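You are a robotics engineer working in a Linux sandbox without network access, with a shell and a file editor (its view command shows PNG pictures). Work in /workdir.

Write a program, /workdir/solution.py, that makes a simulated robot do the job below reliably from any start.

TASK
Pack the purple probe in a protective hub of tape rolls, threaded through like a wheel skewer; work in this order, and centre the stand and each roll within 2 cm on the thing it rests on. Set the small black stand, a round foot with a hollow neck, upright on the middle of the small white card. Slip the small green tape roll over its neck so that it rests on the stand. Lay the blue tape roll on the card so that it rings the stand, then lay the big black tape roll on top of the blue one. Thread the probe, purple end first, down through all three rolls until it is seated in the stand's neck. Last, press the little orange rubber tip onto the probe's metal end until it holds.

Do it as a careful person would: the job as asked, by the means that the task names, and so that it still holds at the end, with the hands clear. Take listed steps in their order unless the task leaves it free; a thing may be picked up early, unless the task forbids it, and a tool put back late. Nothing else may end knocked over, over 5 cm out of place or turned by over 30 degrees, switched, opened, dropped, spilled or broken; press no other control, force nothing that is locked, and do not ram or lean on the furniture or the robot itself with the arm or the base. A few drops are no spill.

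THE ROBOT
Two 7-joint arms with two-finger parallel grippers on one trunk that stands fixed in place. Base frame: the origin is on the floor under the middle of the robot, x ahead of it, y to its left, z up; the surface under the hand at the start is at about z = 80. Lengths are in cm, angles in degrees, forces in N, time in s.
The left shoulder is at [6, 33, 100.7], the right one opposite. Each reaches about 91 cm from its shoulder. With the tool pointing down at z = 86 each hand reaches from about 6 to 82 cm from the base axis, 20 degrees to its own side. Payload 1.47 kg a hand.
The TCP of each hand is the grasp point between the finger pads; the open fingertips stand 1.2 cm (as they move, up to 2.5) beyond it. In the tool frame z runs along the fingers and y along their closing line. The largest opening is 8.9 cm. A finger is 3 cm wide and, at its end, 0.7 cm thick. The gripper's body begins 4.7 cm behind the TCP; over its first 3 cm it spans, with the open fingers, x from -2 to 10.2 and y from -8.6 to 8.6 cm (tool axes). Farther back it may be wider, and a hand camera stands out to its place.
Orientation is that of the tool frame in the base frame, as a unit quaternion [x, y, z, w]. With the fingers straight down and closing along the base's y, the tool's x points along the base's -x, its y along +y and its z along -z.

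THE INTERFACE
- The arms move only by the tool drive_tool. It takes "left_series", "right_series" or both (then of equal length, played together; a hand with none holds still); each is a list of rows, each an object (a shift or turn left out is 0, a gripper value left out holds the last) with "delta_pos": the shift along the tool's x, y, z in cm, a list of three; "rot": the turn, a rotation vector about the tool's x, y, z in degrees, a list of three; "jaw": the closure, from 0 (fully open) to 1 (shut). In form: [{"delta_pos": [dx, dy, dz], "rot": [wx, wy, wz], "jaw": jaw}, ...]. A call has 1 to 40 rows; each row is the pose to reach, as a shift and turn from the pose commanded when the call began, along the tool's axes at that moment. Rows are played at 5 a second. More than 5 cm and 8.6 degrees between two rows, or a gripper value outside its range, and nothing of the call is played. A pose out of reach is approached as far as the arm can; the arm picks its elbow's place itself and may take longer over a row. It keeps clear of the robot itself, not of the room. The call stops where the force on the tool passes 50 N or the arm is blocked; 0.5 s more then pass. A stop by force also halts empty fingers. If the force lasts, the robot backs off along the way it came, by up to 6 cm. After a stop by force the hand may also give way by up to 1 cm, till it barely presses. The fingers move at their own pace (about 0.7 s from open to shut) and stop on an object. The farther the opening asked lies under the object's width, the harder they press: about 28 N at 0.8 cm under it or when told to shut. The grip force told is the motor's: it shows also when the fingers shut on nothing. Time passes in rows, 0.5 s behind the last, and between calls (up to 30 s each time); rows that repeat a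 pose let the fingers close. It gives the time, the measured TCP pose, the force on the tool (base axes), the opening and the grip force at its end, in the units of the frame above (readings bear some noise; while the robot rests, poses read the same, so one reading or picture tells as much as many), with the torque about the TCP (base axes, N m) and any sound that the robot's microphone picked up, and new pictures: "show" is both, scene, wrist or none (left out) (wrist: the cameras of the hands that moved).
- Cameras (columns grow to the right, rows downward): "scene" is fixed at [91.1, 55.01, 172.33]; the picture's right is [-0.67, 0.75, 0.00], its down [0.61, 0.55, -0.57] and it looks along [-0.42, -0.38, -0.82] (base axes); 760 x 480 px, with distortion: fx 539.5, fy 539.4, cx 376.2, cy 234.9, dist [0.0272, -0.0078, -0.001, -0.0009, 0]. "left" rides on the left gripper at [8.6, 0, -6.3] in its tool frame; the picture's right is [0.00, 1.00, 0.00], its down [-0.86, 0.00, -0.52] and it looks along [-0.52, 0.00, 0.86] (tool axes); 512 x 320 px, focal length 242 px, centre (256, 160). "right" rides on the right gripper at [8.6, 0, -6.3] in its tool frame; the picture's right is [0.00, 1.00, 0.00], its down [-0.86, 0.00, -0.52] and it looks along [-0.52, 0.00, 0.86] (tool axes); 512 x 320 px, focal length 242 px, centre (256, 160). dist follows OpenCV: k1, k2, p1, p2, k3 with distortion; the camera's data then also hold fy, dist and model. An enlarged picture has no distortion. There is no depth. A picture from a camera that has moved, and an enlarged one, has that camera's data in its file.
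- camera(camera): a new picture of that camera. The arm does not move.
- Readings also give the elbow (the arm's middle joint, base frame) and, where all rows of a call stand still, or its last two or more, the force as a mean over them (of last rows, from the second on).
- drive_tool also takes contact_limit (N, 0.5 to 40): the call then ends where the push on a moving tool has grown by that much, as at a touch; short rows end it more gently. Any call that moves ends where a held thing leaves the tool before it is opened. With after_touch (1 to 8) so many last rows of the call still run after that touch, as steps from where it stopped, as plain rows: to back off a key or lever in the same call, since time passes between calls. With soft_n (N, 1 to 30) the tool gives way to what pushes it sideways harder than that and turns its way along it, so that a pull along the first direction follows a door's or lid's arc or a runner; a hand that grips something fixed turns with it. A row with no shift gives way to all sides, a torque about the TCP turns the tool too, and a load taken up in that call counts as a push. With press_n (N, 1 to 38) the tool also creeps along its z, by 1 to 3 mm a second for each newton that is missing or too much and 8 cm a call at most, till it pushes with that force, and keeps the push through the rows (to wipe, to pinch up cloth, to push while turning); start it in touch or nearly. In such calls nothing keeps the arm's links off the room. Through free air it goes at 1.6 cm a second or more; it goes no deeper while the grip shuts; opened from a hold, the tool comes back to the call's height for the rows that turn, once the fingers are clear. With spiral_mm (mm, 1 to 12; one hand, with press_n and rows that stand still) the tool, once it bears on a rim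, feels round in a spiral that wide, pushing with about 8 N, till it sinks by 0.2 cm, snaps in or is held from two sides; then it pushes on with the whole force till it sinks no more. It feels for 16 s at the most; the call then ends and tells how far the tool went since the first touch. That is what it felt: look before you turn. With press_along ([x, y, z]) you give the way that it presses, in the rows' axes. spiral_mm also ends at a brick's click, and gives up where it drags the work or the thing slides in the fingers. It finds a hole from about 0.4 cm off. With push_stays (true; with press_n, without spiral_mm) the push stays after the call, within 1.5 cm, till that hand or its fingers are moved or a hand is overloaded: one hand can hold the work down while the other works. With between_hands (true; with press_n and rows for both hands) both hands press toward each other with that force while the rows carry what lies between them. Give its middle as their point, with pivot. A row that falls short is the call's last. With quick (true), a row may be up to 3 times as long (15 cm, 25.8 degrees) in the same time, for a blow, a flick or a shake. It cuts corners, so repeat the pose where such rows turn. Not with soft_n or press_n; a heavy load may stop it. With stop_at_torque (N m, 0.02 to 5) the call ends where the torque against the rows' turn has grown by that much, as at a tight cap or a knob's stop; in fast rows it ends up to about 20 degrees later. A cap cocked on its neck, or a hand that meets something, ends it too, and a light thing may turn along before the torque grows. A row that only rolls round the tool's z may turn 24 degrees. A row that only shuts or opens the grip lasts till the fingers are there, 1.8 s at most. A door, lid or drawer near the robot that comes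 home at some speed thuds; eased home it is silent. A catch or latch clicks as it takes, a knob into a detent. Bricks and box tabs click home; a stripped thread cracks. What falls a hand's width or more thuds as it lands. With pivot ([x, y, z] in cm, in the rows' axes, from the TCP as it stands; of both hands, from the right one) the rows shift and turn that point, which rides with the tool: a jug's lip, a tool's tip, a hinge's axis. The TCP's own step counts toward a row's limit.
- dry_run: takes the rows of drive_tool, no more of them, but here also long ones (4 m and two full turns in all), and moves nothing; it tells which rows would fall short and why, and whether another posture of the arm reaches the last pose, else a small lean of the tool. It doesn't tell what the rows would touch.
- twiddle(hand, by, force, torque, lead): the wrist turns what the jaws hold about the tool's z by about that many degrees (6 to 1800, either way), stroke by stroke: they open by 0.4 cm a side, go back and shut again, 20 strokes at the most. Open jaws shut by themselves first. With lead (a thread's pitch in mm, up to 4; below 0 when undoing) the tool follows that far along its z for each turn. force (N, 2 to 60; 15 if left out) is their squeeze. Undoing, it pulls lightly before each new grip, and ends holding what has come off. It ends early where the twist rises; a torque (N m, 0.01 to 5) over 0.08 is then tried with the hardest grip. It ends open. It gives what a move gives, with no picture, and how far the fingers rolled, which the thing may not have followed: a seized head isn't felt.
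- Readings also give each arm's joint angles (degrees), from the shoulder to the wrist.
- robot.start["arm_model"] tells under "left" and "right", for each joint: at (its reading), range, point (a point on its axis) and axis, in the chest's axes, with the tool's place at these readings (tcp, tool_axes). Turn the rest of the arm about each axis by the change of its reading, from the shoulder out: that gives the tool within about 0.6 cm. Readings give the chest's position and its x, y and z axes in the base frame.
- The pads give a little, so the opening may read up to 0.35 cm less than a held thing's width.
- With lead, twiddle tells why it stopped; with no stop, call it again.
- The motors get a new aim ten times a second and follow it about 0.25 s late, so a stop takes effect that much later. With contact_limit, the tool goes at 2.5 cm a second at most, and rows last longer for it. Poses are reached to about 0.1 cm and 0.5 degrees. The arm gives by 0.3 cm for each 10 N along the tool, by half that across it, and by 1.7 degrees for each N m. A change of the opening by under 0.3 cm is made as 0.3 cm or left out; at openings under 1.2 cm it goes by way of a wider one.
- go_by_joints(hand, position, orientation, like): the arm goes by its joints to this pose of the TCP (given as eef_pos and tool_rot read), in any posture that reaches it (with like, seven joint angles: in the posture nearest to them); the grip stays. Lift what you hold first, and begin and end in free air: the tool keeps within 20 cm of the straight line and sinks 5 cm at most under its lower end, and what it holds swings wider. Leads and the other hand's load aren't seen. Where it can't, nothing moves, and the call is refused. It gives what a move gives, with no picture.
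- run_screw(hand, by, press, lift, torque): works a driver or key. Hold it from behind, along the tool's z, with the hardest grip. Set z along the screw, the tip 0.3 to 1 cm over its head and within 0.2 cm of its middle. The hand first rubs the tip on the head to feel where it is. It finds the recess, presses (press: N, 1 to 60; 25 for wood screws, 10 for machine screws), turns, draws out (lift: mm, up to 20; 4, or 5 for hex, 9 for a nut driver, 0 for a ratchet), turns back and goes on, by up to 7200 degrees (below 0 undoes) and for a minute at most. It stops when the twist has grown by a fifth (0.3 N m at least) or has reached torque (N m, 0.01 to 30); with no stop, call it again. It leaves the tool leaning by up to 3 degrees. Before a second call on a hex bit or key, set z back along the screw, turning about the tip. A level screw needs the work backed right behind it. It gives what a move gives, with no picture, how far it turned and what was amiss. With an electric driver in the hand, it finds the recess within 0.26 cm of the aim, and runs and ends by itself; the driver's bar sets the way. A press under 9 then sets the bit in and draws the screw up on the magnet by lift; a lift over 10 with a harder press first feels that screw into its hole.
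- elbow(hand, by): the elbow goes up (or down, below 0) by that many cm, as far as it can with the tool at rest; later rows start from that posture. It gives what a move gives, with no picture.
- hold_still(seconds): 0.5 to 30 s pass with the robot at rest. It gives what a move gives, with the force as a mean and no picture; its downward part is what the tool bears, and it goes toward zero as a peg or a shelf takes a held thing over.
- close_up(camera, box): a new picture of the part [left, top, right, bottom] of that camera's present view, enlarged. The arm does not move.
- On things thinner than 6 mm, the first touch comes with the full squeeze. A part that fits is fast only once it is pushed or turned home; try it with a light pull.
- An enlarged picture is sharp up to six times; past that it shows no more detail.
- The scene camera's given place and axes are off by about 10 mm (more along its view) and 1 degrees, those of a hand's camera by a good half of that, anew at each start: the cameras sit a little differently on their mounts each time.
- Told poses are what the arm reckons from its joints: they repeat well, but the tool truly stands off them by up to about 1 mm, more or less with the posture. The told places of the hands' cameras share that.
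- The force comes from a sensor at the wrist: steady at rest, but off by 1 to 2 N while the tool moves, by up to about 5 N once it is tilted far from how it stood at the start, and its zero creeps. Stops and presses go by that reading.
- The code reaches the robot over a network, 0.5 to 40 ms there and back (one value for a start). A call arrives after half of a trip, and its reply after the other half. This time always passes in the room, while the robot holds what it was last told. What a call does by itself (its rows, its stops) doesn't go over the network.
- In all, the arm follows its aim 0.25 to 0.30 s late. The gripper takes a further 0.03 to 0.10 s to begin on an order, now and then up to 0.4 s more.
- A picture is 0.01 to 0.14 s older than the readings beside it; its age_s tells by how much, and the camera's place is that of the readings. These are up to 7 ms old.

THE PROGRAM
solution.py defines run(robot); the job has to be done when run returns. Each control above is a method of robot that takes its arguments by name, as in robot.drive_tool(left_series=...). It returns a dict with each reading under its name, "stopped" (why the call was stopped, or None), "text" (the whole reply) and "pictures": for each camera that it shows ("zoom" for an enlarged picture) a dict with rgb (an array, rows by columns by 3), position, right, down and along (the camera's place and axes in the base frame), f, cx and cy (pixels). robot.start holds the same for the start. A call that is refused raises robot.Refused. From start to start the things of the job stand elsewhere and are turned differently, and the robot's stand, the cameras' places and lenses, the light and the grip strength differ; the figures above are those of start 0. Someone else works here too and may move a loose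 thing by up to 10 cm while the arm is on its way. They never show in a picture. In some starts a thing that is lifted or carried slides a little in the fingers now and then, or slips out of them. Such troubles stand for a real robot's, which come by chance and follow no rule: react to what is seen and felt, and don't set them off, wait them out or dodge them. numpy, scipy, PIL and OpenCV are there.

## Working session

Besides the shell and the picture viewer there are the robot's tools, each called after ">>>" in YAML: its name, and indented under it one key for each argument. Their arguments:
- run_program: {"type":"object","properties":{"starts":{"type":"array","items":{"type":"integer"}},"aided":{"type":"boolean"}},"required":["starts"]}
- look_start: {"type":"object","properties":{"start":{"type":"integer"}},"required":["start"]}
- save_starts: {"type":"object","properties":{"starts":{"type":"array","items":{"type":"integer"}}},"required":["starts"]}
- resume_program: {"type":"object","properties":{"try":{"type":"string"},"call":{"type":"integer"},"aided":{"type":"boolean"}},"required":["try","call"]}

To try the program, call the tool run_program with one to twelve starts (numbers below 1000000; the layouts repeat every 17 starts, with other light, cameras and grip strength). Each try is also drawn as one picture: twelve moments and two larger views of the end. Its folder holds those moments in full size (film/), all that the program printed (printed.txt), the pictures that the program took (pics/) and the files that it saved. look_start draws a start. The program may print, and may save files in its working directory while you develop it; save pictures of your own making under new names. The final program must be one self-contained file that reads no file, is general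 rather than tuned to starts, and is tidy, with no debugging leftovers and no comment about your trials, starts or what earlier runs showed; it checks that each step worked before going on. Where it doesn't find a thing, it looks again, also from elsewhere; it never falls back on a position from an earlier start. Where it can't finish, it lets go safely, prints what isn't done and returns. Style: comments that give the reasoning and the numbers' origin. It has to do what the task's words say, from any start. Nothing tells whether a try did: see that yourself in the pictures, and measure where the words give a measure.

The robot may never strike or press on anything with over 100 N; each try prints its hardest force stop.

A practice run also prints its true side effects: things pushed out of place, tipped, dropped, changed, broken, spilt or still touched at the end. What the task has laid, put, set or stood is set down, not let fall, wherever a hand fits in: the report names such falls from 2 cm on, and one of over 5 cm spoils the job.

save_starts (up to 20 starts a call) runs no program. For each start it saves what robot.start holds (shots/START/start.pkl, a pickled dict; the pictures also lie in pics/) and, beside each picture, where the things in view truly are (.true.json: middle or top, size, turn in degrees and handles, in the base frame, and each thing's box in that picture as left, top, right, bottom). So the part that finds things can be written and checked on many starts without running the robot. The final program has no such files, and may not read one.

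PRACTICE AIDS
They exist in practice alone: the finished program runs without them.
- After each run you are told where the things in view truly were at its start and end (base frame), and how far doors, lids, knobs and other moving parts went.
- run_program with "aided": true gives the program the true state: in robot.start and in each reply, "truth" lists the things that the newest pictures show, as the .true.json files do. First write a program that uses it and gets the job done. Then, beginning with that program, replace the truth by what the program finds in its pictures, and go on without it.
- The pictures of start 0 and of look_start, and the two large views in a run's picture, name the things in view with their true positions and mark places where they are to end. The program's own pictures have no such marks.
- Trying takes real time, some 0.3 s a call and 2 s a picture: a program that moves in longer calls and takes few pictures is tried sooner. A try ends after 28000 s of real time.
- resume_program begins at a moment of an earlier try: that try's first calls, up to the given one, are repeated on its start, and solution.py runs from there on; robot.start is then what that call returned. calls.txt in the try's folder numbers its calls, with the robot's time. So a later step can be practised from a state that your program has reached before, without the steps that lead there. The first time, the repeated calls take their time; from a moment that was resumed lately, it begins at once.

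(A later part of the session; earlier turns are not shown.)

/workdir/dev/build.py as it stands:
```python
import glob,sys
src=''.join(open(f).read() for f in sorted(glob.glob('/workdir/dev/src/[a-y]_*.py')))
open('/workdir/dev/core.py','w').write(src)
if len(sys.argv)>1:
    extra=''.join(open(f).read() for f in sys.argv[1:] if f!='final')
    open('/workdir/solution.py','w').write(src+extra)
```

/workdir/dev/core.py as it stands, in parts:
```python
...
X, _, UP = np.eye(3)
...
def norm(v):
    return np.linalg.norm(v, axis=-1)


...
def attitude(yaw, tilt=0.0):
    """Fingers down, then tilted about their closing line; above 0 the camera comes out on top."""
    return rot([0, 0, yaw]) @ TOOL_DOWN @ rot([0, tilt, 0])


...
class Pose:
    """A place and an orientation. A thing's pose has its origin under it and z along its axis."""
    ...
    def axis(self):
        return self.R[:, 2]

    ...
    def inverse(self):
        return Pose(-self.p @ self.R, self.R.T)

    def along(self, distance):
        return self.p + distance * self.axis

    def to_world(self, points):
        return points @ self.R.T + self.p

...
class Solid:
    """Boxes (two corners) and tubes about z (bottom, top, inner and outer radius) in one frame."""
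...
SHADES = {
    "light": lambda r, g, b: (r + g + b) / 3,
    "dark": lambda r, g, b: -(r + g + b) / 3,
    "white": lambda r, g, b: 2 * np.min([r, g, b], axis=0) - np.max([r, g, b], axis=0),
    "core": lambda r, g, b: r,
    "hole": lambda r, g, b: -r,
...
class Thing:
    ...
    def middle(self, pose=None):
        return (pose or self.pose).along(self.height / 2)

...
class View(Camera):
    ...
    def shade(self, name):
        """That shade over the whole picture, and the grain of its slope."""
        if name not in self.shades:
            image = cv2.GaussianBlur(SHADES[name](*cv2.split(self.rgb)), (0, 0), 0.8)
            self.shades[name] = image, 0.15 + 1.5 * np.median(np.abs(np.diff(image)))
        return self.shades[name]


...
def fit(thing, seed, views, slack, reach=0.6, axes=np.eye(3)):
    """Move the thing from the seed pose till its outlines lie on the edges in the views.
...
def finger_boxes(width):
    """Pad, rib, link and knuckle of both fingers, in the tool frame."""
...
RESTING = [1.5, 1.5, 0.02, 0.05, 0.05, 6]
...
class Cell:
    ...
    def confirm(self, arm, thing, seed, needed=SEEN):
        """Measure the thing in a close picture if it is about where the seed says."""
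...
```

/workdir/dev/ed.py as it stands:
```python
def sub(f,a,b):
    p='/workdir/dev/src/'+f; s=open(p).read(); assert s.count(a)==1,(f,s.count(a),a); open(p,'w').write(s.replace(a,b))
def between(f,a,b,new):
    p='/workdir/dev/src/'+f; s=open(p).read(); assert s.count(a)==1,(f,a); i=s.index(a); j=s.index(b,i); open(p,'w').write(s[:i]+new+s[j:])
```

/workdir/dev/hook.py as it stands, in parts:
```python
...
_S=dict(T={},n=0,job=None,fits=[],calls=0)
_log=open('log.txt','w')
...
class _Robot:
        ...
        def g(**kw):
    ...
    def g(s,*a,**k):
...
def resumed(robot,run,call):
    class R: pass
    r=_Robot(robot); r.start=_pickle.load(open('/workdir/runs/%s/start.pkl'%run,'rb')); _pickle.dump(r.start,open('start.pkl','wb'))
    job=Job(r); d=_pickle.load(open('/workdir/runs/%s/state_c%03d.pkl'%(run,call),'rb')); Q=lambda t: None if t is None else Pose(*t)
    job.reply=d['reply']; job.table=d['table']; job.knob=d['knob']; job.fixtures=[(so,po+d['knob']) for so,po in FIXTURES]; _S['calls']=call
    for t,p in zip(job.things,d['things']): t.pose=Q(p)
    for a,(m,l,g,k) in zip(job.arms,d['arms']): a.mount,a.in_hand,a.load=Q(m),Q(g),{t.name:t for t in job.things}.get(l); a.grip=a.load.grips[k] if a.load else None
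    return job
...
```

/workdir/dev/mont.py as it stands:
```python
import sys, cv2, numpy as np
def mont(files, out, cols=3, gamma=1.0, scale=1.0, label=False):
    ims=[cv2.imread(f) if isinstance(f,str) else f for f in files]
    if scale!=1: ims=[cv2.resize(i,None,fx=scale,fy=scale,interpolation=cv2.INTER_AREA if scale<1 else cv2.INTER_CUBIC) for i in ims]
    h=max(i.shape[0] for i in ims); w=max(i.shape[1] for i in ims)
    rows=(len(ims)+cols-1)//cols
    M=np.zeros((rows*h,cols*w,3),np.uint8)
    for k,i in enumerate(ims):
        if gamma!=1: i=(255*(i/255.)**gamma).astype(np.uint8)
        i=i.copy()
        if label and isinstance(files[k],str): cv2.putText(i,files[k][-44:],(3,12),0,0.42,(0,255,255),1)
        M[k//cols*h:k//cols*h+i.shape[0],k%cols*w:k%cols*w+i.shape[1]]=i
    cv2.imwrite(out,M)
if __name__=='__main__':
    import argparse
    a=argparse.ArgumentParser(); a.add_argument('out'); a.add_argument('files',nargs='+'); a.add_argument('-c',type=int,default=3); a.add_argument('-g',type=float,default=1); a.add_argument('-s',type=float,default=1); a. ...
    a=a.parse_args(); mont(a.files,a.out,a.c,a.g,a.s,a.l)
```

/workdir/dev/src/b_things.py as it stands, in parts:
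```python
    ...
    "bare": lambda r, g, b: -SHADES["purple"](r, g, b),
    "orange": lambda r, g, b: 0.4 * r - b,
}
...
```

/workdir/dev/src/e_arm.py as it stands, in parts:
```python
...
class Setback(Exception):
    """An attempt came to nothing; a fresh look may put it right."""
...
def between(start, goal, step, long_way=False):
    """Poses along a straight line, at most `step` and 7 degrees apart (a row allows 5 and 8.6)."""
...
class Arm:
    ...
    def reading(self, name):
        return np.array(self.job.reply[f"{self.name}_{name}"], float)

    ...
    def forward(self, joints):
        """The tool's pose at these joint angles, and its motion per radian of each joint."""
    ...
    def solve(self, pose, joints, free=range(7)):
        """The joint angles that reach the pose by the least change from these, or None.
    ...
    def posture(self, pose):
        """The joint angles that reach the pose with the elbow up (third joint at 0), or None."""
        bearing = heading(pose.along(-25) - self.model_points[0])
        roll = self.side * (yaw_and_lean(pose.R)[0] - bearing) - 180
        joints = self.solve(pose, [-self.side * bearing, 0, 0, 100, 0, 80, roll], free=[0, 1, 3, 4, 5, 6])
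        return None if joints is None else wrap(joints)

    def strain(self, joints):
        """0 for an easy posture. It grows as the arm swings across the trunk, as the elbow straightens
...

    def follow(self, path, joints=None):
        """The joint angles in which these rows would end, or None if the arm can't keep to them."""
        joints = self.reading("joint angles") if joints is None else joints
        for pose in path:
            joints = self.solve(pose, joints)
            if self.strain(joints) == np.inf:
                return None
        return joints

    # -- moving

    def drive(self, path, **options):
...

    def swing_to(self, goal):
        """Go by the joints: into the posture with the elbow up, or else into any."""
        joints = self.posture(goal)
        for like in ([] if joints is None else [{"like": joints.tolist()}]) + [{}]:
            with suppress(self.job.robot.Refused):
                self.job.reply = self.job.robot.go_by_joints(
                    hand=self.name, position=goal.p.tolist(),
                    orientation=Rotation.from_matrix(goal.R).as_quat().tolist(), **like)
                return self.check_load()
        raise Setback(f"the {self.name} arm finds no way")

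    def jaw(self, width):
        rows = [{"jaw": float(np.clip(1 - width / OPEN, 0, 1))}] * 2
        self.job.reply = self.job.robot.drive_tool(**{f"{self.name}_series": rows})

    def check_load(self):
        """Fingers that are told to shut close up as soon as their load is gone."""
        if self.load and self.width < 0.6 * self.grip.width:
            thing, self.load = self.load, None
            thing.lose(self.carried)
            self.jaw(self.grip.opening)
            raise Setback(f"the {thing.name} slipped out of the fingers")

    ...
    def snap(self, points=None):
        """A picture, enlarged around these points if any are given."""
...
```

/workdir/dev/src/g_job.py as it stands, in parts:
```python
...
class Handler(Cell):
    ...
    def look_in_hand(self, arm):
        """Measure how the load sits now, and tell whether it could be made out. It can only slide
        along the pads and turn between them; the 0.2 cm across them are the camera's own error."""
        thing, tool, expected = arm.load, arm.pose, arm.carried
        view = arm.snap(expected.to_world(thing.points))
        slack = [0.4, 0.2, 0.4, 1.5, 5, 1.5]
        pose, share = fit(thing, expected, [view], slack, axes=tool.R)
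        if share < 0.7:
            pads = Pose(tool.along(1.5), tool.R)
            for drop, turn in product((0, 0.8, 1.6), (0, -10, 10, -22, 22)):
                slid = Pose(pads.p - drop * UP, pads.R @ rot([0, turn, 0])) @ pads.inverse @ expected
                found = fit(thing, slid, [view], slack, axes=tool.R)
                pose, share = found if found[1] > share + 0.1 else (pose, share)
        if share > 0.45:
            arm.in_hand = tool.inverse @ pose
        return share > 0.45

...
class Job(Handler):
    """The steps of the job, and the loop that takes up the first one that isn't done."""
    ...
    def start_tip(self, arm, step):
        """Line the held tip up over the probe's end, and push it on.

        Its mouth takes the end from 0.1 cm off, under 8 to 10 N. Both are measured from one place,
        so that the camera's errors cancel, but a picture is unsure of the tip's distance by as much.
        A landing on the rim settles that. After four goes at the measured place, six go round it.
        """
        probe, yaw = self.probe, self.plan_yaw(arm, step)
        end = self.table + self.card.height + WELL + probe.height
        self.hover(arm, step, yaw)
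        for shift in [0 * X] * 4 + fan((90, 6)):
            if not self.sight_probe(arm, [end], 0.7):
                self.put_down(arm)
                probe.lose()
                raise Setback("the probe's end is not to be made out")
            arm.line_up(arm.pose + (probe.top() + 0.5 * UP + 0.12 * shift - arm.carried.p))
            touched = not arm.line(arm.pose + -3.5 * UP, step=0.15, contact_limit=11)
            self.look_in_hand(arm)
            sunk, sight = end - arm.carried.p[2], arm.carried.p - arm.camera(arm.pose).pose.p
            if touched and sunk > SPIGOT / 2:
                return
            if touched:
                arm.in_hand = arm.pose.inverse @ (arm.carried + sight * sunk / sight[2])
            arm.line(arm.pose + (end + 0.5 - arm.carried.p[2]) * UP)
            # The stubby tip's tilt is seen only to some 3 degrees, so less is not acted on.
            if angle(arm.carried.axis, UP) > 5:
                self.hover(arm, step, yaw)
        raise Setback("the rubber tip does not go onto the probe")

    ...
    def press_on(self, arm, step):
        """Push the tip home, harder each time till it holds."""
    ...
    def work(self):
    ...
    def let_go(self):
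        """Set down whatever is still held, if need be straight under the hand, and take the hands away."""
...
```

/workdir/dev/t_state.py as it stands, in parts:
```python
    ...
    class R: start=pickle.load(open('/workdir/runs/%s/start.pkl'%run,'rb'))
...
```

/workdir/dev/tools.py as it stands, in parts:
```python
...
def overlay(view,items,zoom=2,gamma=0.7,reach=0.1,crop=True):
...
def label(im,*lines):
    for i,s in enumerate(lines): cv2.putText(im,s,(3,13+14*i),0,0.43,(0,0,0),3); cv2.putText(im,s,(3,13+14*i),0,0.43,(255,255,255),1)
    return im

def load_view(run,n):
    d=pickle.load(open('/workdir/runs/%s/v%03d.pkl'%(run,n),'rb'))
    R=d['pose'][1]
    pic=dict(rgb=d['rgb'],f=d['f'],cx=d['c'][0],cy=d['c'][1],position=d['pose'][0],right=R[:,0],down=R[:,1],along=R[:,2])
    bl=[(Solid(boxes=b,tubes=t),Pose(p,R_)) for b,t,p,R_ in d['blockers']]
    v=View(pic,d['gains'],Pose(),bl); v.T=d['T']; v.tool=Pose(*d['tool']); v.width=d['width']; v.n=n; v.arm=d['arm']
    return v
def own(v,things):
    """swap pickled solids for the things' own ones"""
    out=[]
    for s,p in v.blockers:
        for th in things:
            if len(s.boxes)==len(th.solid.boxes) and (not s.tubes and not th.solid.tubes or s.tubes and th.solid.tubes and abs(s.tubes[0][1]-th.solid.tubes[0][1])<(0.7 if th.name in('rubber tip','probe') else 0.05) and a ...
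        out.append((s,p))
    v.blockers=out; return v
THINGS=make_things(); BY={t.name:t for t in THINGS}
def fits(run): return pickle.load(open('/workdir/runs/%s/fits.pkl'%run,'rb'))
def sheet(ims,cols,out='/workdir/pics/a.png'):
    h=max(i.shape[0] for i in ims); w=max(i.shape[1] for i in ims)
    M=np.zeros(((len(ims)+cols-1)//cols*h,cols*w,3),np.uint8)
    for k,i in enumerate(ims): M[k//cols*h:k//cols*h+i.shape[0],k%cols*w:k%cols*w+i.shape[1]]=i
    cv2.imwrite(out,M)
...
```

```bash
cd /workdir/dev; cat > t_tipfit.py <<'EOF'
from tools import *
import os,core,re
np.set_printoptions(suppress=True,precision=2,linewidth=200,floatmode='fixed',sign=' ')
tip=BY['rubber tip']; probe=BY['probe']
for d in sorted(glob.glob('../runs/03[134]_*')+glob.glob('../runs/024_*')):
    run=os.path.basename(d)
    try: A=fits(run)
    except: continue
    F=[f for f in A if f['who']=='look_in_hand' and f['name']=='rubber tip']
    seen=set(); held={}; first=None
    for f in F:
        if f['n'] in seen or len(seen)>4: continue
        seen.add(f['n'])
        v=own(load_view(run,f['n']),THINGS); out=[]
        P=[g for g in A if g['who']=='sight_probe' and g['n']<f['n']]
        for extra in (0,-0.5):
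            seed=v.tool@held[extra] if extra in held else Pose(*f['seed'])
            v.blockers=[(Solid(boxes=finger_boxes(v.width+extra)),v.tool)]
            p,q=fit(tip,seed,[v],[0.4,0.2,0.4,1.5,5,1.5],axes=v.tool.R)
            loc=held[extra]=v.tool.inverse@p
            out.append('%s ax %s q%.2f sunk %5.2f'%(loc.p,loc.axis[:2]*57,q,Pose(*P[-1]['pose']).along(12.8)[2]-p.p[2] if P else 9))
        print(run[4:],f['n'],v.arm[0],' | '.join(out))
EOF
python3 t_tipfit.py
```

```text
start101 55 r [ 0.65 -0.13  2.76] ax [-15.78   0.12] q1.00 sunk  9.00 | [ 0.64 -0.11  2.76] ax [-15.13  -0.06] q1.00 sunk  9.00
start101 57 r [ 0.63 -0.16  2.70] ax [-16.45   0.39] q1.00 sunk  0.02 | [ 0.62 -0.14  2.69] ax [-15.32  -0.10] q1.00 sunk  0.00
start101 59 r [ 0.64 -0.14  2.71] ax [-17.09   0.53] q0.99 sunk -0.01 | [ 0.63 -0.12  2.70] ax [-15.37  -0.11] q0.99 sunk -0.02
start101 61 r [ 0.64 -0.16  2.72] ax [-17.40   0.78] q0.99 sunk  1.03 | [ 0.63 -0.13  2.70] ax [-15.43  -0.12] q1.00 sunk  1.01
start102 62 l [-0.01  0.01  2.73] ax [-0.03 -0.09] q1.00 sunk  9.00 | [-0.01  0.01  2.73] ax [-0.22 -0.02] q1.00 sunk  9.00
start102 64 l [ 0.04  0.01  2.69] ax [-0.23 -0.06] q1.00 sunk  0.82 | [ 0.04  0.01  2.70] ax [-0.51 -0.02] q1.00 sunk  0.83
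start103 64 r [-0.05 -0.15  2.75] ax [-2.37  0.14] q1.00 sunk  9.00 | [-0.03 -0.13  2.70] ax [-0.10 -0.04] q1.00 sunk  9.00
start103 66 r [ 0.30 -0.17  2.43] ax [-5.30 -0.34] q0.87 sunk  0.66 | [ 0.31 -0.13  2.35] ax [-2.07 -0.08] q0.76 sunk  0.59
start104 82 l [-0.03  0.02  2.85] ax [ 0.26 -0.22] q1.00 sunk  9.00 | [-0.02  0.01  2.84] ax [ 0.26 -0.04] q1.00 sunk  9.00
start104 84 l [-0.04 -0.01  2.85] ax [ 0.35 -0.27] q1.00 sunk  0.95 | [-0.03 -0.01  2.84] ax [ 0.44 -0.08] q1.00 sunk  0.94
start105 68 r [-0.11 -0.08  2.64] ax [-2.55  0.58] q1.00 sunk  9.00 | [-0.06 -0.05  2.57] ax [-0.89 -0.01] q1.00 sunk  9.00
start105 70 r [-0.11 -0.09  2.69] ax [-2.42  0.32] q1.00 sunk  0.95 | [-0.08 -0.08  2.63] ax [-0.39 -0.03] q1.00 sunk  0.89
start106 59 r [ 0.01  0.15  2.67] ax [-2.43 -0.44] q0.93 sunk  9.00 | [ 0.05  0.12  2.60] ax [-0.21 -0.07] q0.96 sunk  9.00
start106 61 r [ 0.05  0.14  2.68] ax [-4.43 -0.29] q1.00 sunk  0.96 | [ 0.80  0.10  1.80] ax [-4.41 -0.22] q0.74 sunk  0.10
start107 55 r [-0.06  0.20  2.82] ax [-2.40 -0.69] q1.00 sunk  9.00 | [-0.01  0.15  2.75] ax [-0.17  0.11] q1.00 sunk  9.00
start107 57 r [-0.08  0.20  2.85] ax [-4.47 -1.09] q1.00 sunk  0.14 | [-0.03  0.15  2.74] ax [-0.24  0.16] q1.00 sunk  0.04
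start107 59 r [-0.10  0.20  2.86] ax [-5.94 -1.62] q0.99 sunk  0.05 | [-0.06  0.14  2.74] ax [-0.15  0.19] q1.00 sunk -0.08
start107 61 r [-0.07  0.21  2.86] ax [-7.43 -1.41] q0.99 sunk  0.85 | [-0.03  0.16  2.72] ax [-0.36  0.22] q1.00 sunk  0.72
start108 56 r [-0.03  0.19  2.65] ax [-0.38 -0.25] q0.76 sunk  9.00 | [-0.05  0.18  2.66] ax [-0.30 -0.15] q1.00 sunk  9.00
start108 58 r [-0.00  0.18  2.65] ax [-0.99 -0.12] q0.76 sunk  0.88 | [ 0.00  0.18  2.65] ax [-0.78 -0.07] q1.00 sunk  0.88
start109 79 r [-0.06  0.15  2.77] ax [-2.55 -0.74] q1.00 sunk  9.00 | [-0.02  0.11  2.70] ax [-0.43  0.11] q1.00 sunk  9.00
start109 81 r [-0.06  0.12  2.83] ax [-3.55 -0.76] q0.90 sunk  0.17 | [-0.01  0.09  2.74] ax [-0.52  0.19] q1.00 sunk  0.09
start109 83 r [-0.07  0.14  2.86] ax [-3.70 -0.81] q0.94 sunk  0.04 | [-0.02  0.11  2.77] ax [-0.45  0.22] q1.00 sunk -0.05
start109 85 r [-0.09  0.13  2.84] ax [-4.00 -0.57] q0.93 sunk -0.04 | [-0.04  0.10  2.75] ax [-0.47  0.26] q1.00 sunk -0.13
start109 87 r [-0.07  0.10  2.86] ax [-4.49 -0.39] q0.97 sunk -0.00 | [-0.02  0.08  2.77] ax [-0.65  0.30] q1.00 sunk -0.10
start110 55 l [ 0.57  0.04  2.80] ax [-15.39  -0.61] q1.00 sunk  9.00 | [ 0.59  0.02  2.77] ax [-14.89  -0.06] q1.00 sunk  9.00
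start110 57 l [ 0.56 -0.01  2.84] ax [-15.69  -0.67] q0.97 sunk  0.88 | [ 0.57 -0.02  2.82] ax [-15.06  -0.08] q1.00 sunk  0.86
start111 61 r [-0.05 -0.17  2.87] ax [-2.15  0.39] q0.97 sunk  9.00 | [-0.01 -0.16  2.78] ax [ 0.68  0.21] q1.00 sunk  9.00
start111 63 r [-0.07 -0.19  2.92] ax [-3.82  0.62] q0.96 sunk  0.18 | [ 0.00 -0.18  2.77] ax [ 0.95  0.32] q1.00 sunk  0.04
start111 65 r [-0.03 -0.15  2.95] ax [-5.46  0.74] q0.98 sunk  0.91 | [ 0.05 -0.13  2.76] ax [ 0.82  0.33] q1.00 sunk  0.73
start112 60 r [-0.16 -0.17  2.76] ax [-1.09  0.16] q0.89 sunk  9.00 | [-0.14 -0.16  2.70] ax [ 0.69  0.08] q1.00 sunk  9.00
start112 62 r [-0.16 -0.11  2.84] ax [-1.98  0.14] q0.86 sunk  0.22 | [-0.11 -0.11  2.74] ax [ 0.96  0.16] q1.00 sunk  0.12
start112 64 r [-0.17 -0.12  2.86] ax [-3.16  0.19] q0.85 sunk  0.91 | [-0.10 -0.11  2.73] ax [ 1.07  0.20] q1.00 sunk  0.78
start113 53 r [ 0.02  0.01  2.70] ax [-0.14  0.03] q1.00 sunk  9.00 | [ 0.02  0.01  2.71] ax [-0.40  0.01] q1.00 sunk  9.00
start113 55 r [ 0.00  0.00  2.73] ax [ 0.51  0.10] q1.00 sunk  0.87 | [-0.00  0.00  2.75] ax [-0.16 -0.02] q1.00 sunk  0.88
start114 59 r [-0.11 -0.12  2.88] ax [-2.23  0.21] q0.99 sunk  9.00 | [-0.05 -0.09  2.77] ax [ 0.91 -0.16] q1.00 sunk  9.00
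start114 61 r [-0.15 -0.16  2.90] ax [-4.00  0.32] q0.93 sunk  0.25 | [-0.08 -0.13  2.76] ax [ 1.14 -0.15] q1.00 sunk  0.11
start114 63 r [-0.15 -0.16  2.89] ax [-4.98  0.26] q0.95 sunk  0.87 | [-0.08 -0.14  2.73] ax [ 1.15 -0.13] q1.00 sunk  0.70
start115 53 r [-0.13  0.16  2.82] ax [-1.83 -0.27] q1.00 sunk  9.00 | [-0.10  0.14  2.75] ax [ 0.61 -0.08] q1.00 sunk  9.00
start115 55 r [-0.11  0.16  2.86] ax [-3.45 -0.36] q1.00 sunk  0.22 | [-0.06  0.13  2.75] ax [ 0.54 -0.13] q1.00 sunk  0.11
start115 57 r [-0.14  0.15  2.88] ax [-4.39 -0.51] q1.00 sunk  0.02 | [-0.08  0.13  2.74] ax [ 0.76 -0.18] q1.00 sunk -0.12
start115 59 r [-0.20  0.11  2.88] ax [-4.85 -0.33] q0.99 sunk -0.02 | [-0.12  0.10  2.73] ax [ 0.81 -0.23] q1.00 sunk -0.17
start115 61 r [-0.16  0.14  2.90] ax [-5.39 -0.29] q0.98 sunk  0.05 | [ 0.64  0.09  1.95] ax [-2.61 -0.27] q0.48 sunk -0.83
start116 53 r [-0.08  0.01  2.76] ax [ 0.29  0.02] q1.00 sunk  9.00 | [-0.08  0.01  2.76] ax [ 0.18 -0.01] q1.00 sunk  9.00
start116 55 r [-0.10  0.01  2.73] ax [ 0.62 -0.02] q1.00 sunk  0.02 | [-0.10  0.01  2.74] ax [ 0.28 -0.05] q1.00 sunk  0.02
start116 57 r [-0.07  0.00  2.78] ax [ 0.90  0.01] q1.00 sunk  0.91 | [-0.08  0.01  2.80] ax [ 0.51 -0.03] q1.00 sunk  0.92
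start117 87 r [ 0.65 -0.14  2.64] ax [-14.91   0.37] q0.90 sunk  9.00 | [ 0.67 -0.08  2.62] ax [-14.64  -0.04] q0.81 sunk  9.00
start117 89 r [ 0.71 -0.18  2.62] ax [-15.40   0.91] q1.00 sunk -0.06 | [ 0.71 -0.11  2.61] ax [-14.74  -0.10] q1.00 sunk -0.07
start117 91 r [ 0.72 -0.13  2.59] ax [-15.81   1.45] q1.00 sunk -0.02 | [ 0.71 -0.08  2.58] ax [-14.76  -0.11] q0.99 sunk -0.03
start117 93 r [ 0.72 -0.15  2.62] ax [-16.42   1.74] q0.97 sunk  0.03 | [ 0.71 -0.08  2.61] ax [-14.70  -0.11] q0.92 sunk  0.01
start117 95 r [ 0.73 -0.17  2.59] ax [-16.81   1.80] q0.95 sunk -0.03 | [ 0.70 -0.10  2.59] ax [-14.71  -0.14] q0.90 sunk -0.04
start109 59 r [-0.04  0.07  2.85] ax [-0.60 -0.41] q0.91 sunk  9.00 | [-0.01  0.06  2.81] ax [ 0.18 -0.02] q1.00 sunk  9.00
start109 61 r [-0.04  0.09  2.87] ax [-1.60 -0.49] q0.95 sunk  0.14 | [ 0.00  0.07  2.81] ax [ 0.04 -0.02] q1.00 sunk  0.08
start109 63 r [-0.01  0.08  2.89] ax [-1.92 -0.54] q0.91 sunk  1.05 | [ 0.03  0.06  2.83] ax [-0.15 -0.05] q1.00 sunk  0.99
start114 70 l [ 0.20  0.05  2.49] ax [51.51 -0.11] q0.94 sunk  9.00 | [ 0.20  0.05  2.49] ax [51.50 -0.06] q0.98 sunk  9.00
start114 72 l [ 0.21  0.05  2.46] ax [51.57 -0.13] q0.96 sunk  0.93 | [ 0.21  0.05  2.47] ax [51.56 -0.07] q1.00 sunk  0.94
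start115 53 r [-0.14  0.09  2.83] ax [-1.51 -0.27] q1.00 sunk  9.00 | [-0.10  0.06  2.76] ax [ 0.51  0.02] q1.00 sunk  9.00
start115 55 r [-0.14  0.10  2.86] ax [-3.06 -0.30] q1.00 sunk  0.18 | [-0.08  0.08  2.75] ax [ 0.54  0.11] q1.00 sunk  0.07
start115 57 r [-0.16  0.11  2.89] ax [-4.07 -0.28] q1.00 sunk  0.23 | [-0.09  0.09  2.75] ax [ 0.87  0.22] q1.00 sunk  0.08
start115 59 r [-0.16  0.12  2.86] ax [-5.32 -0.35] q1.00 sunk  0.34 | [-0.08  0.09  2.69] ax [ 0.67  0.27] q1.00 sunk  0.17
start115 61 r [-0.18  0.11  2.91] ax [-5.82 -0.43] q0.98 sunk  1.27 | [-0.09  0.08  2.72] ax [ 0.96  0.27] q1.00 sunk  1.08
start117 55 r [ 0.67 -0.15  2.81] ax [-14.68   0.53] q0.92 sunk  9.00 | [ 0.73 -0.09  2.77] ax [-14.87  -0.07] q0.93 sunk  9.00
start117 57 r [ 0.71 -0.15  2.75] ax [-15.06   1.04] q0.98 sunk -0.03 | [ 0.74 -0.08  2.73] ax [-14.63  -0.08] q0.99 sunk -0.05
start117 59 r [ 0.70 -0.13  2.72] ax [-15.26   1.78] q0.99 sunk -0.06 | [ 0.71 -0.06  2.70] ax [-14.50  -0.08] q0.98 sunk -0.07
start117 61 r [ 0.72 -0.15  2.78] ax [-15.80   2.32] q0.96 sunk -0.03 | [ 0.72 -0.07  2.76] ax [-14.28  -0.10] q0.93 sunk -0.04
start117 63 r [ 0.75 -0.17  2.76] ax [-16.27   2.55] q0.97 sunk -0.03 | [ 0.73 -0.09  2.76] ax [-14.21  -0.09] q0.95 sunk -0.04
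start13 74 r [-0.06  0.05  2.80] ax [-2.37 -0.12] q1.00 sunk  9.00 | [-0.02  0.03  2.73] ax [-0.13  0.04] q1.00 sunk  9.00
start13 76 r [-0.05  0.07  2.81] ax [-4.80 -0.34] q1.00 sunk  1.02 | [-0.01  0.04  2.70] ax [-0.44 -0.06] q1.00 sunk  0.91
start15 55 r [ 0.48  0.13  2.92] ax [-15.98  -0.44] q1.00 sunk  9.00 | [ 0.50  0.10  2.90] ax [-15.32   0.11] q1.00 sunk  9.00
start15 57 r [ 0.51  0.08  2.89] ax [-15.96   0.83] q1.00 sunk  1.08 | [ 0.50  0.11  2.89] ax [-15.40   0.13] q1.00 sunk  1.08
start117 60 r [ 0.78 -0.17  2.84] ax [-15.40   0.61] q0.94 sunk  9.00 | [ 0.81 -0.10  2.81] ax [-15.43  -0.07] q0.90 sunk  9.00
start117 62 r [ 0.85 -0.17  2.79] ax [-15.50   1.07] q0.99 sunk -0.02 | [ 0.88 -0.09  2.77] ax [-15.30  -0.08] q0.96 sunk -0.04
start117 64 r [ 0.82 -0.18  2.79] ax [-15.79   1.42] q0.95 sunk -0.04 | [ 0.84 -0.10  2.77] ax [-15.16  -0.09] q0.94 sunk -0.06
start117 66 r [ 0.89 -0.15  2.79] ax [-16.31   1.81] q0.96 sunk -0.04 | [ 0.88 -0.08  2.79] ax [-15.12  -0.14] q0.97 sunk -0.04
start117 68 r [ 0.88 -0.19  2.74] ax [-16.81   2.30] q0.95 sunk -0.07 | [ 0.86 -0.11  2.74] ax [-15.16  -0.17] q0.90 sunk -0.08
```

```bash
cd /workdir/dev; cat > t_tmp.py <<'EOF'
from tools import *
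tip=BY['rubber tip']; ims=[]
for run,n,n0 in (('024_start106',61,59),('031_start115',61,59),('024_start103',66,64),('031_start117',87,87)):
    A=fits(run); f0=[f for f in A if f['n']==n0][0]; v0=load_view(run,n0)
    v0.blockers=[(Solid(boxes=finger_boxes(v0.width-0.5)),v0.tool)]
    p0,q=fit(tip,Pose(*f0['seed']),[v0],[0.4,0.2,0.4,1.5,5,1.5],axes=v0.tool.R)
    v=load_view(run,n); v.blockers=[(Solid(boxes=finger_boxes(v.width-0.5)),v.tool)]
    seed=v.tool@v0.tool.inverse@p0
    ims.append(label(overlay(v,[(tip,seed)]),run+' seed'))
    for reach in (0.6,0.3):
        p,q=fit(tip,seed,[v],[0.4,0.2,0.4,1.5,5,1.5],reach,axes=v.tool.R)
        ims.append(label(overlay(v,[(tip,p)]),'%.1f q%.2f %s'%(reach,q,(p.p-seed.p).round(2))))
    s=v.shade('orange')[0]; ims.append(cv2.cvtColor(cv2.resize(np.clip(128+3*s,0,255).astype(np.uint8),(400,250)),cv2.COLOR_GRAY2BGR))
sheet(ims,4)
EOF
python3 t_tmp.py
```

```text
(no output)
```

View /workdir/pics/a.png

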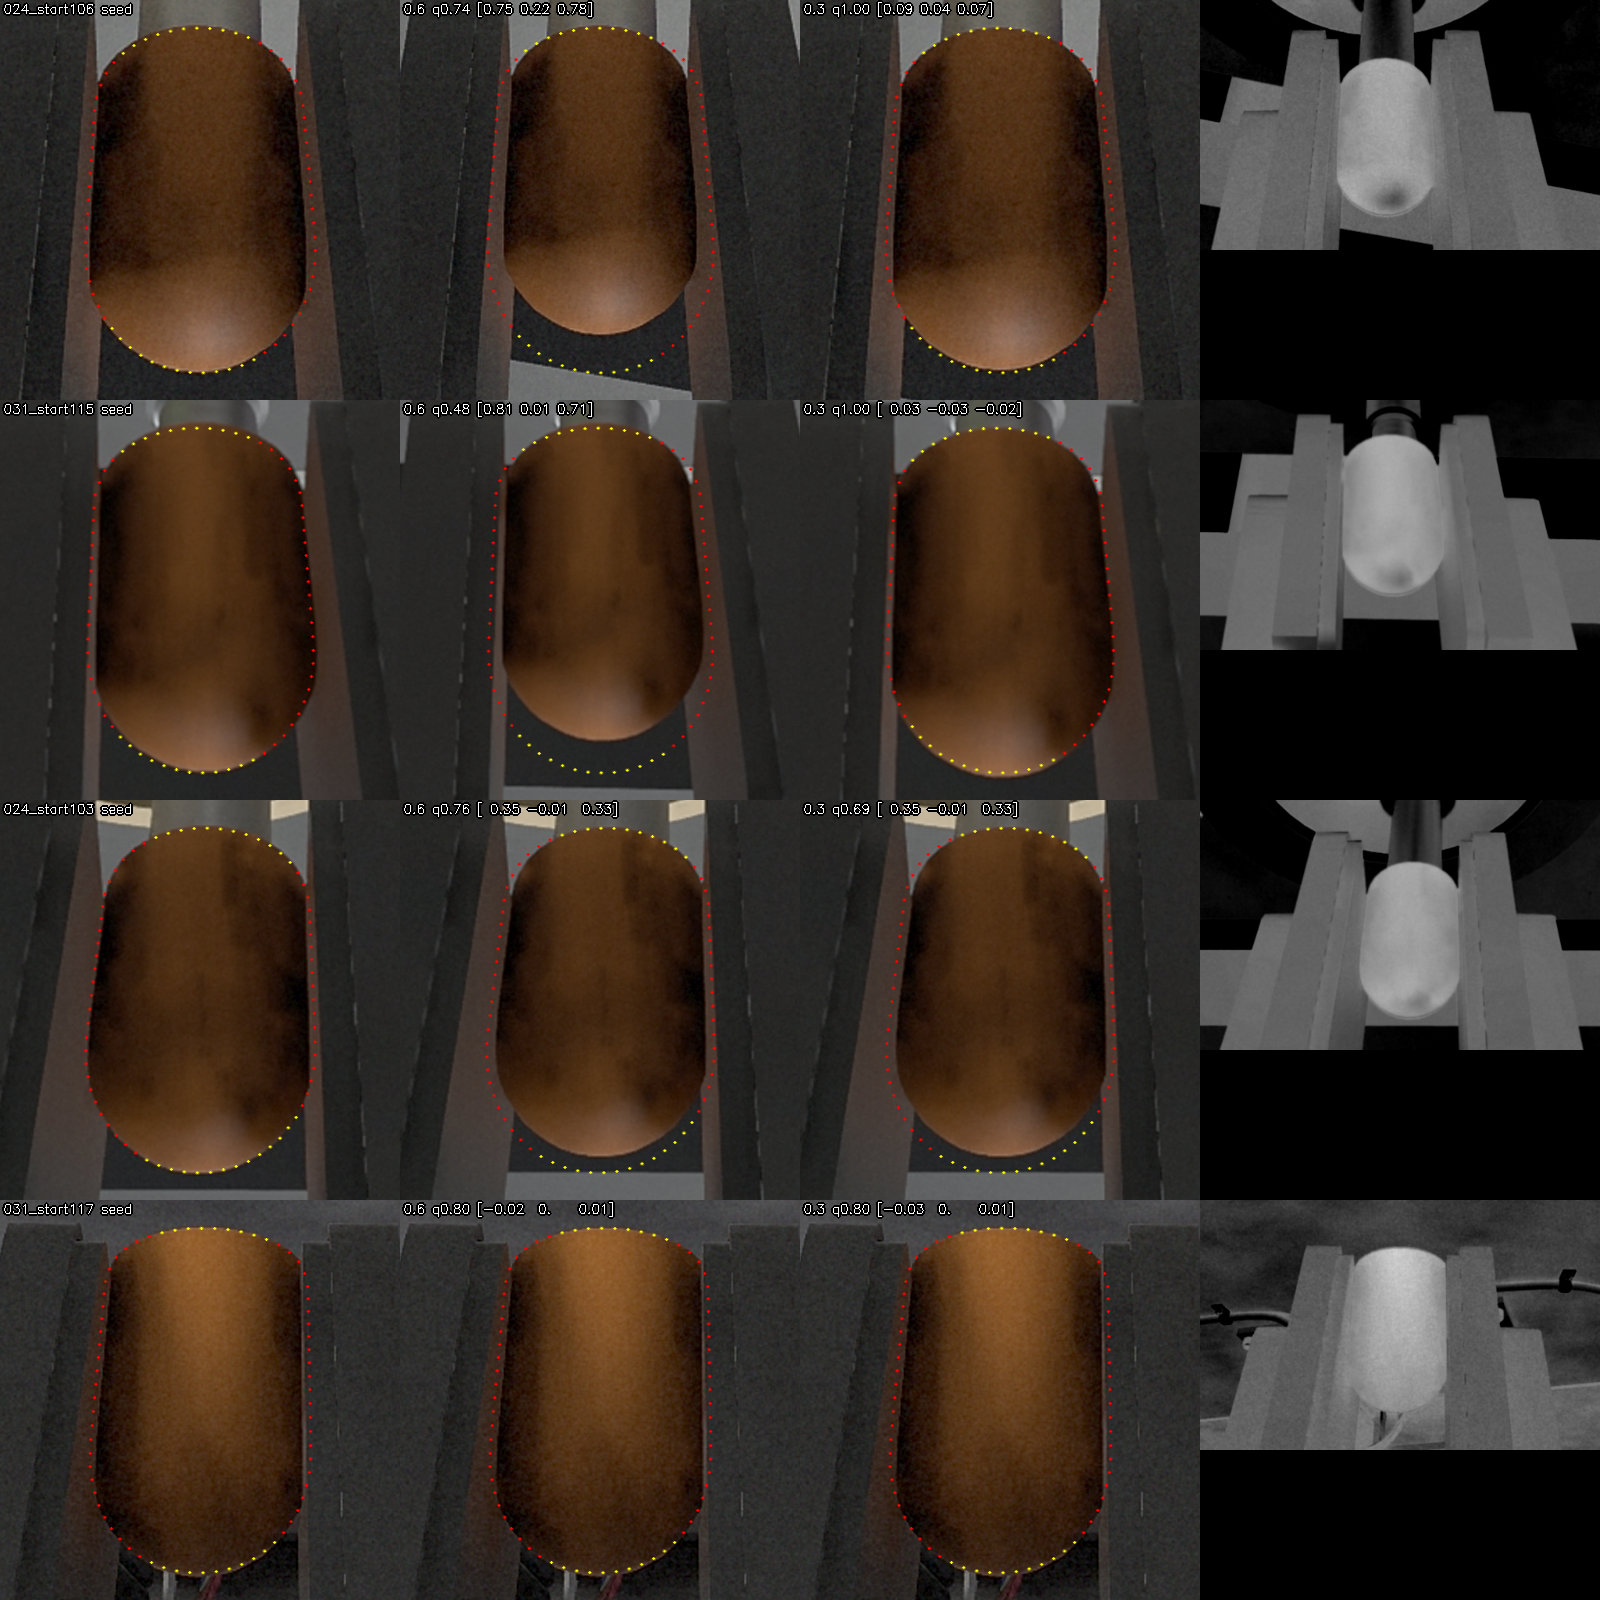

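```bash
cd /workdir/dev; cat > t_tipfit.py <<'EOF'
from tools import *
import os,core,re
np.set_printoptions(suppress=True,precision=3,linewidth=200,floatmode='fixed',sign=' ')
tip=BY['rubber tip']; probe=BY['probe']
data=[];free=[]
for d in sorted(glob.glob('../runs/0[23]*')):
    run=os.path.basename(d)
    if run[:3] in('035','036','037','038','039','040'): continue
    try: A=fits(run)
    except: continue
    seen=set(); seq=[]
    for f in A:
        if f['name']!='rubber tip' or f['n'] in seen: continue
        if f['who']=='look_in_hand' and len(seq)<6:
            seen.add(f['n']); seq.append((f,load_view(run,f['n'])))
        if f['who']=='confirm':
            seen.add(f['n']); free.append((run,f,own(load_view(run,f['n']),THINGS)))
    if seq: data.append((run,seq))
print(len(data),len(free))
V={'0.4':lambda r,g,b:0.4*r-b,'0.6':lambda r,g,b:0.6*r-b,'0.8':lambda r,g,b:0.8*r-b,'1.0':lambda r,g,b:r-b,
   'ratio':lambda r,g,b:150*(r-b)/(r+g+b+30)}
for name,fn in V.items():
    core.SHADES['orange']=fn; steps=[]; qs=[]; tilts=[]; errs=[]; bad=[]
    for run,seq in data:
        held=None
        for f,v in seq:
            v.shades={}; seed=v.tool@held if held else Pose(*f['seed'])
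            if norm(seed.p-Pose(*f['pose']).p)>0.5: seed=Pose(*f['pose']); held=None
            v.blockers=[(Solid(boxes=finger_boxes(v.width-0.5)),v.tool)]
            p,q=fit(tip,seed,[v],[0.4,0.2,0.4,1.5,5,1.5],axes=v.tool.R); loc=v.tool.inverse@p
            if held: steps.append(loc.p-held.p)
            else: tilts.append(p.axis@v.tool.R[:,0]*57-UP@v.tool.R[:,0]*57)
            if held and norm(loc.p-held.p)>0.2: bad.append((run[:3]+run[9:],f['n']))
            held=loc; qs.append(q)
            t=v.T.get('rubber tip')
            if t: errs.append((tip.middle(p)-t['centre'])@v.tool.R)
    s=np.array(steps)
    print(name,'held: step mad',np.median(abs(s),0),'q',np.percentile(qs,[0,5,50]),'tilt med %.2f'%np.median(tilts),'err',np.median(errs,0),'bad',bad)
    qs=[];d=[];e=[]
    for run,f,v in free:
        if f['q']<0.6: continue
        v.shades={}; p,q=fit(tip,Pose(*f['seed']),[v],RESTING); qs.append(q); d.append(norm(p.p-f['pose'][0]))
        t=v.T.get('rubber tip')
        if t: e.append(norm((tip.middle(p)-t['centre'])[:2]))
    print('    free: q',np.percentile(qs,[0,5,25,50]),'shift',np.percentile(d,[50,95,100]),'err',np.percentile(e,[50,95,100]))
EOF
python3 t_tipfit.py
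```

```text
48 255
0.4 held: step mad [ 0.018  0.017  0.019] q [ 0.480  0.898  1.000] tilt med 0.06 err [ 0.018 -0.009  0.030] bad [('02221', 70), ('024103', 66), ('024106', 61), ('0264', 115), ('02710', 209), ('0275', 109), ('0300', 109), ('031115', 61)]
    free: q [ 0.861  0.975  1.000  1.000] shift [ 0.000  0.000  0.000] err [ 0.140  0.335  0.684]
0.6 held: step mad [ 0.018  0.016  0.017] q [ 0.857  0.960  1.000] tilt med -0.03 err [ 0.022 -0.009  0.014] bad [('02224', 55), ('02710', 209), ('0275', 109), ('0300', 109)]
    free: q [ 0.847  0.999  1.000  1.000] shift [ 0.005  0.012  0.054] err [ 0.139  0.337  0.688]
0.8 held: step mad [ 0.016  0.017  0.016] q [ 0.826  0.957  1.000] tilt med -0.06 err [ 0.030 -0.013  0.006] bad [('02224', 55), ('0300', 109)]
    free: q [ 0.819  1.000  1.000  1.000] shift [ 0.007  0.020  0.059] err [ 0.139  0.336  0.689]
1.0 held: step mad [ 0.017  0.017  0.014] q [ 0.891  0.955  1.000] tilt med -0.10 err [ 0.022 -0.013  0.006] bad [('02224', 55)]
    free: q [ 0.819  1.000  1.000  1.000] shift [ 0.008  0.025  0.060] err [ 0.139  0.336  0.690]
ratio held: step mad [ 0.020  0.018  0.015] q [ 0.850  0.998  1.000] tilt med -0.05 err [ 0.021 -0.010  0.009] bad [('02224', 55), ('0300', 109)]
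    free: q [ 0.833  1.000  1.000  1.000] shift [ 0.014  0.031  0.076] err [ 0.138  0.338  0.702]
```

```bash
cd /workdir/dev; python3 - <<'EOF'
from ed import *
sub('b_things.py','"orange": lambda r, g, b: 0.4 * r - b,','"orange": lambda r, g, b: r - b,')
sub('g_job.py','''        view = arm.snap(expected.to_world(thing.points))
        slack =''','''        view = arm.snap(expected.to_world(thing.points))
        if thing is self.tip:  # the pads squash its sides, so only its two ends are true to shape
            view.blockers = [(Solid(boxes=finger_boxes(arm.width - 0.5)), tool)]
        slack =''')
sub('g_job.py','step=0.15, contact_limit=11)','step=0.15, contact_limit=14)')
sub('g_job.py','under 8 to 10 N.','under 8 to 13 N.')
sub('e_arm.py','''        """The joint angles in which these rows would end, or None if the arm can't keep to them."""
        joints = self.reading("joint angles") if joints is None else joints
        for pose in path:
            joints = self.solve(pose, joints)
            if self.strain(joints) == np.inf:
                return None
        return joints
''','''        """The joint angles in which these rows would end, or None if the arm can't keep to them.
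        Within 12 degrees of straight, the wrist might flip over to its other, cramped side."""
        joints = self.reading("joint angles")
        least_bend = 12 if joints[5] > 12 else -np.inf
        for pose in path:
            joints = self.solve(pose, joints)
            if self.strain(joints) == np.inf or joints[5] < least_bend:
                return None
        return joints
''')
sub('e_arm.py','def follow(self, path, joints=None):','def follow(self, path):')
between('e_arm.py','    def swing_to(self, goal):','    def jaw(self, width):','''    def by_joints(self, goal, like=None):
        """Tells whether the robot found a way, to the posture nearest `like` or else to any."""
        with suppress(self.job.robot.Refused):
            self.job.reply = self.job.robot.go_by_joints(
                hand=self.name, position=goal.p.tolist(), orientation=Rotation.from_matrix(goal.R).as_quat().tolist(),
                **({} if like is None else {"like": like.tolist()}))
            self.check_load()
            return True
        return False

    def swing_to(self, goal):
        """Go into the posture with the elbow up. Where the tool would sag too far on the way, it
        first goes up high with the forearm level and the wrist all but straight."""
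        joints, now = self.posture(goal), self.reading("joint angles")
        if not self.by_joints(goal, joints):
            high = np.array([now[0], -15, 0, 95, now[4], 15, now[6]])
            self.by_joints(self.forward(high)[0], high)
            if not (self.by_joints(goal, joints) or self.by_joints(goal)):
                raise Setback(f"the {self.name} arm finds no way")

''')
EOF
grep -n "follow(" src/*; python3 build.py
cat > t_tmp.py <<'EOF'
from tools import *
np.set_printoptions(suppress=True,precision=1,linewidth=200)
class R: start=pickle.load(open('../runs/033_start117/start.pkl','rb'))
job=Job(R); arm=job.left
print(arm.limits.T)
J=np.array([7,0,2,117,47,53,-39.]); start=arm.forward(J)[0]; goal=Pose([44.81,-1.02,86.12],attitude(-162.4,65))
for p in between(start,goal,2.5):
    J=arm.solve(p,J); print(J)
print('posture',arm.posture(goal))
for j in ([40,-15,0,95,96,15,-64],[0,-15,0,95,0,15,0],[65,-15,0,95,0,15,0],[-60,-15,0,95,0,15,0]): print(arm.forward(np.array(j,float))[0].p, job.right.forward(np.array(j,float))[0].p)
EOF
python3 t_tmp.py
cat > x_res.py <<'EOF'
def run(robot):
    job=resumed(robot,'033_start117',268)
    job.survey=lambda: None
    try:
        arm=job.left; job.press_on(arm,job.steps[-1]); print(job.confirm(arm,job.tip,job.tip.pose)); job.work()
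    finally:
        job.let_go(); _pickle.dump(_S['fits'],open('fits.pkl','wb')); _log.close()
EOF
python3 build.py hook.py x_res.py
```

```text
src/e_arm.py:131:    def follow(self, path):
src/f_cell.py:72:                    and arm.follow(up + across + down) is not None):
src/f_cell.py:97:        if path is None or (not arm.load and abs(arm.follow(path)[2]) > 70):
[[-175. -116. -175.   -3. -175.  -95. -175.]
 [ 175.  118.  175.  181.  175.  178.  175.]]
[  9.6  -4.1   4.6 125.4  49.9  40.4 -38.1]
[ 12.4  -6.6   7.9 132.2  53.5  27.4 -36.9]
[ 15.6  -7.2  11.9 137.2  57.7  14.1 -35.5]
[ 19.1  -5.3  16.2 140.3  62.3   0.3 -33.8]
[ 22.7  -1.1  20.5 141.4  65.8 -13.8 -31.1]
[ 26.3   5.6  24.6 140.   70.8 -28.1 -30.1]
[ 30.7  13.9  26.9 136.4  75.  -41.8 -29. ]
[ 35.6  23.   27.6 131.1  78.5 -54.2 -28.1]
[ 40.8  32.1  27.  124.   81.8 -64.9 -27.7]
[ 45.8  41.   25.7 115.4  85.2 -73.8 -28.2]
[ 50.5  49.7  24.  105.1  88.6 -81.4 -29.7]
posture [ 62.5  19.9   0.  126.8 -83.5  63.9 143. ]
[ 49.   -1.8 148.3] [ 49.    1.8 148.3]
[ 61.1  33.  149.4] [ 61.1 -33.  149.4]
[ 29.3 -17.  149.4] [ 29.3  17.  149.4]
[ 33.6  80.7 149.4] [ 33.6 -80.7 149.4]
```

```bash
cd /workdir/dev; python3 - <<'EOF'
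from ed import *
sub('e_arm.py','high = np.array([now[0], -15, 0, 95, now[4], 15, now[6]])','high = np.array([now[0], -15, 0, 110, now[4], 15, now[6]])')
EOF
python3 build.py hook.py x_res.py; sed -i 's/-15,0,95/-15,0,110/g' t_tmp.py; python3 t_tmp.py | tail -4
```

```text
[ 51.   -3.5 132.7] [ 51.    3.5 132.7]
[ 64.1  33.  133.8] [ 64.1 -33.  133.8]
[ 30.5 -19.6 133.8] [ 30.6  19.6 133.8]
[ 35.   83.3 133.8] [ 35.  -83.3 133.8]
```

>>> resume_program:
  try: "033_start117"
  call: 268

```text
start 117: the program crashed; ended at 512 s after 13 calls; force stops 0; side effects: none; picture: runs/041_start117/film.png
truly, at the start (base frame, cm): probe stand middle [76.4, 7.5, 82.7], turned 11.0 degrees; test log card middle [50.7, 18.1, 80.0], turned 47.0 degrees; insulating tape middle [48.9, 3.0, 80.9], turned 66.0 degrees; masking tape middle [58.4, 36.5, 81.2], turned -29.0 degrees; duct tape middle [59.9, -44.7, 82.4], turned -157.0 degrees; touch probe middle [50.6, -15.0, 80.8], turned -90.0 degrees; probe stand well top [76.4, 7.5, 80.8], turned 11.0 degrees; plus jog button middle [74.2, 32.3, 85.6], slid to -0.0 (shut 0.0, open 0.4); rubber tip middle [68.0, -7.0, 81.1], turned -90.0 degrees; minus jog button middle [74.2, 36.3, 85.6], slid to -0.0 (shut 0.0, open 0.4); stop knob middle [79.3, 29.9, 87.9], slid to 0.0 (shut 0.0, open 0.8); sweep button middle [74.2, 40.7, 85.6], slid to -0.0 (shut 0.0, open 0.4)
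truly, at the end (base frame, cm): probe stand middle [50.9, 18.2, 82.8], turned 27.0 degrees; test log card middle [50.7, 18.1, 80.0], turned 47.0 degrees; insulating tape middle [50.8, 18.2, 82.3], turned 83.0 degrees; masking tape middle [50.8, 18.4, 81.3], turned -29.0 degrees; duct tape middle [50.9, 18.5, 85.0], turned -151.0 degrees; touch probe middle [50.9, 18.3, 87.3], turned -30.0 degrees; probe stand well top [50.9, 18.2, 80.9], turned 27.0 degrees
truly, parts that move: plus jog button slides from 0 (shut) to 4 (open) mm: -0 at the start, -0 to -0 on the way, -0 at the end; minus jog button slides from 0 (shut) to 4 (open) mm: -0 at the start, -0 to -0 on the way, -0 at the end; stop knob slides from 0 (shut) to 8 (open) mm: 0 at the start, 0 to 0 on the way, 0 at the end; sweep button slides from 0 (shut) to 4 (open) mm: -0 at the start, -0 to -0 on the way, -0 at the end; home button slides from 0 (shut) to 4 (open) mm: -0 at the start, -0 to -0 on the way, -0 at the end; angle dial turns from -120 (shut) to 120 (open) degrees: 120 at the start, 120 to 120 on the way, 120 at the end; speed dial turns from -40 (shut) to 40 (open) degrees: 40 at the start, 40 to 40 on the way, 40 at the end; go button slides from 0 (shut) to 4 (open) mm: -0 at the start, -0 to -0 on the way, -0 at the end
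Traceback (most recent call last):
  File "solution.py", line 1704, in run
    arm=job.left; job.press_on(arm,job.steps[-1]); print(job.confirm(arm,job.tip,job.tip.pose)); job.work()
                  ~~~~~~~~~~~~^^^^^^^^^^^^^^^^^^^
  File "solution.py", line 1681, in g
    def g(s,*a,**k): _dump(s); return f(s,*a,**k)
                                      ~^^^^^^^^^^
  File "solution.py", line 1665, in g
    try: r=f(s,*a,**k)
           ~^^^^^^^^^^
  File "solution.py", line 1542, in press_on
    self.start_tip(arm, step)
    ~~~~~~~~~~~~~~^^^^^^^^^^^
  File "solution.py", line 1509, in start_tip
    self.hover(arm, step, yaw)
    ~~~~~~~~~~^^^^^^^^^^^^^^^^
  File "solution.py", line 1432, in hover
    self.travel(arm, holding(arm.in_hand, base, yaw))
    ~~~~~~~~~~~^^^^^^^^^^^^^^^^^^^^^^^^^^^^^^^^^^^^^^
  File "solution.py", line 907, in travel
    arm.swing_to(Pose([min(goal.p[0], 58), goal.p[1], height], goal.R))
    ~~~~~~~~~~~~^^^^^^^^^^^^^^^^^^^^^^^^^^^^^^^^^^^^^^^^^^^^^^^^^^^^^^^
  File "solution.py", line 760, in swing_to
    raise Setback(f"the {self.name} arm finds no way")
<run_path>.Setback: the left arm finds no way
```

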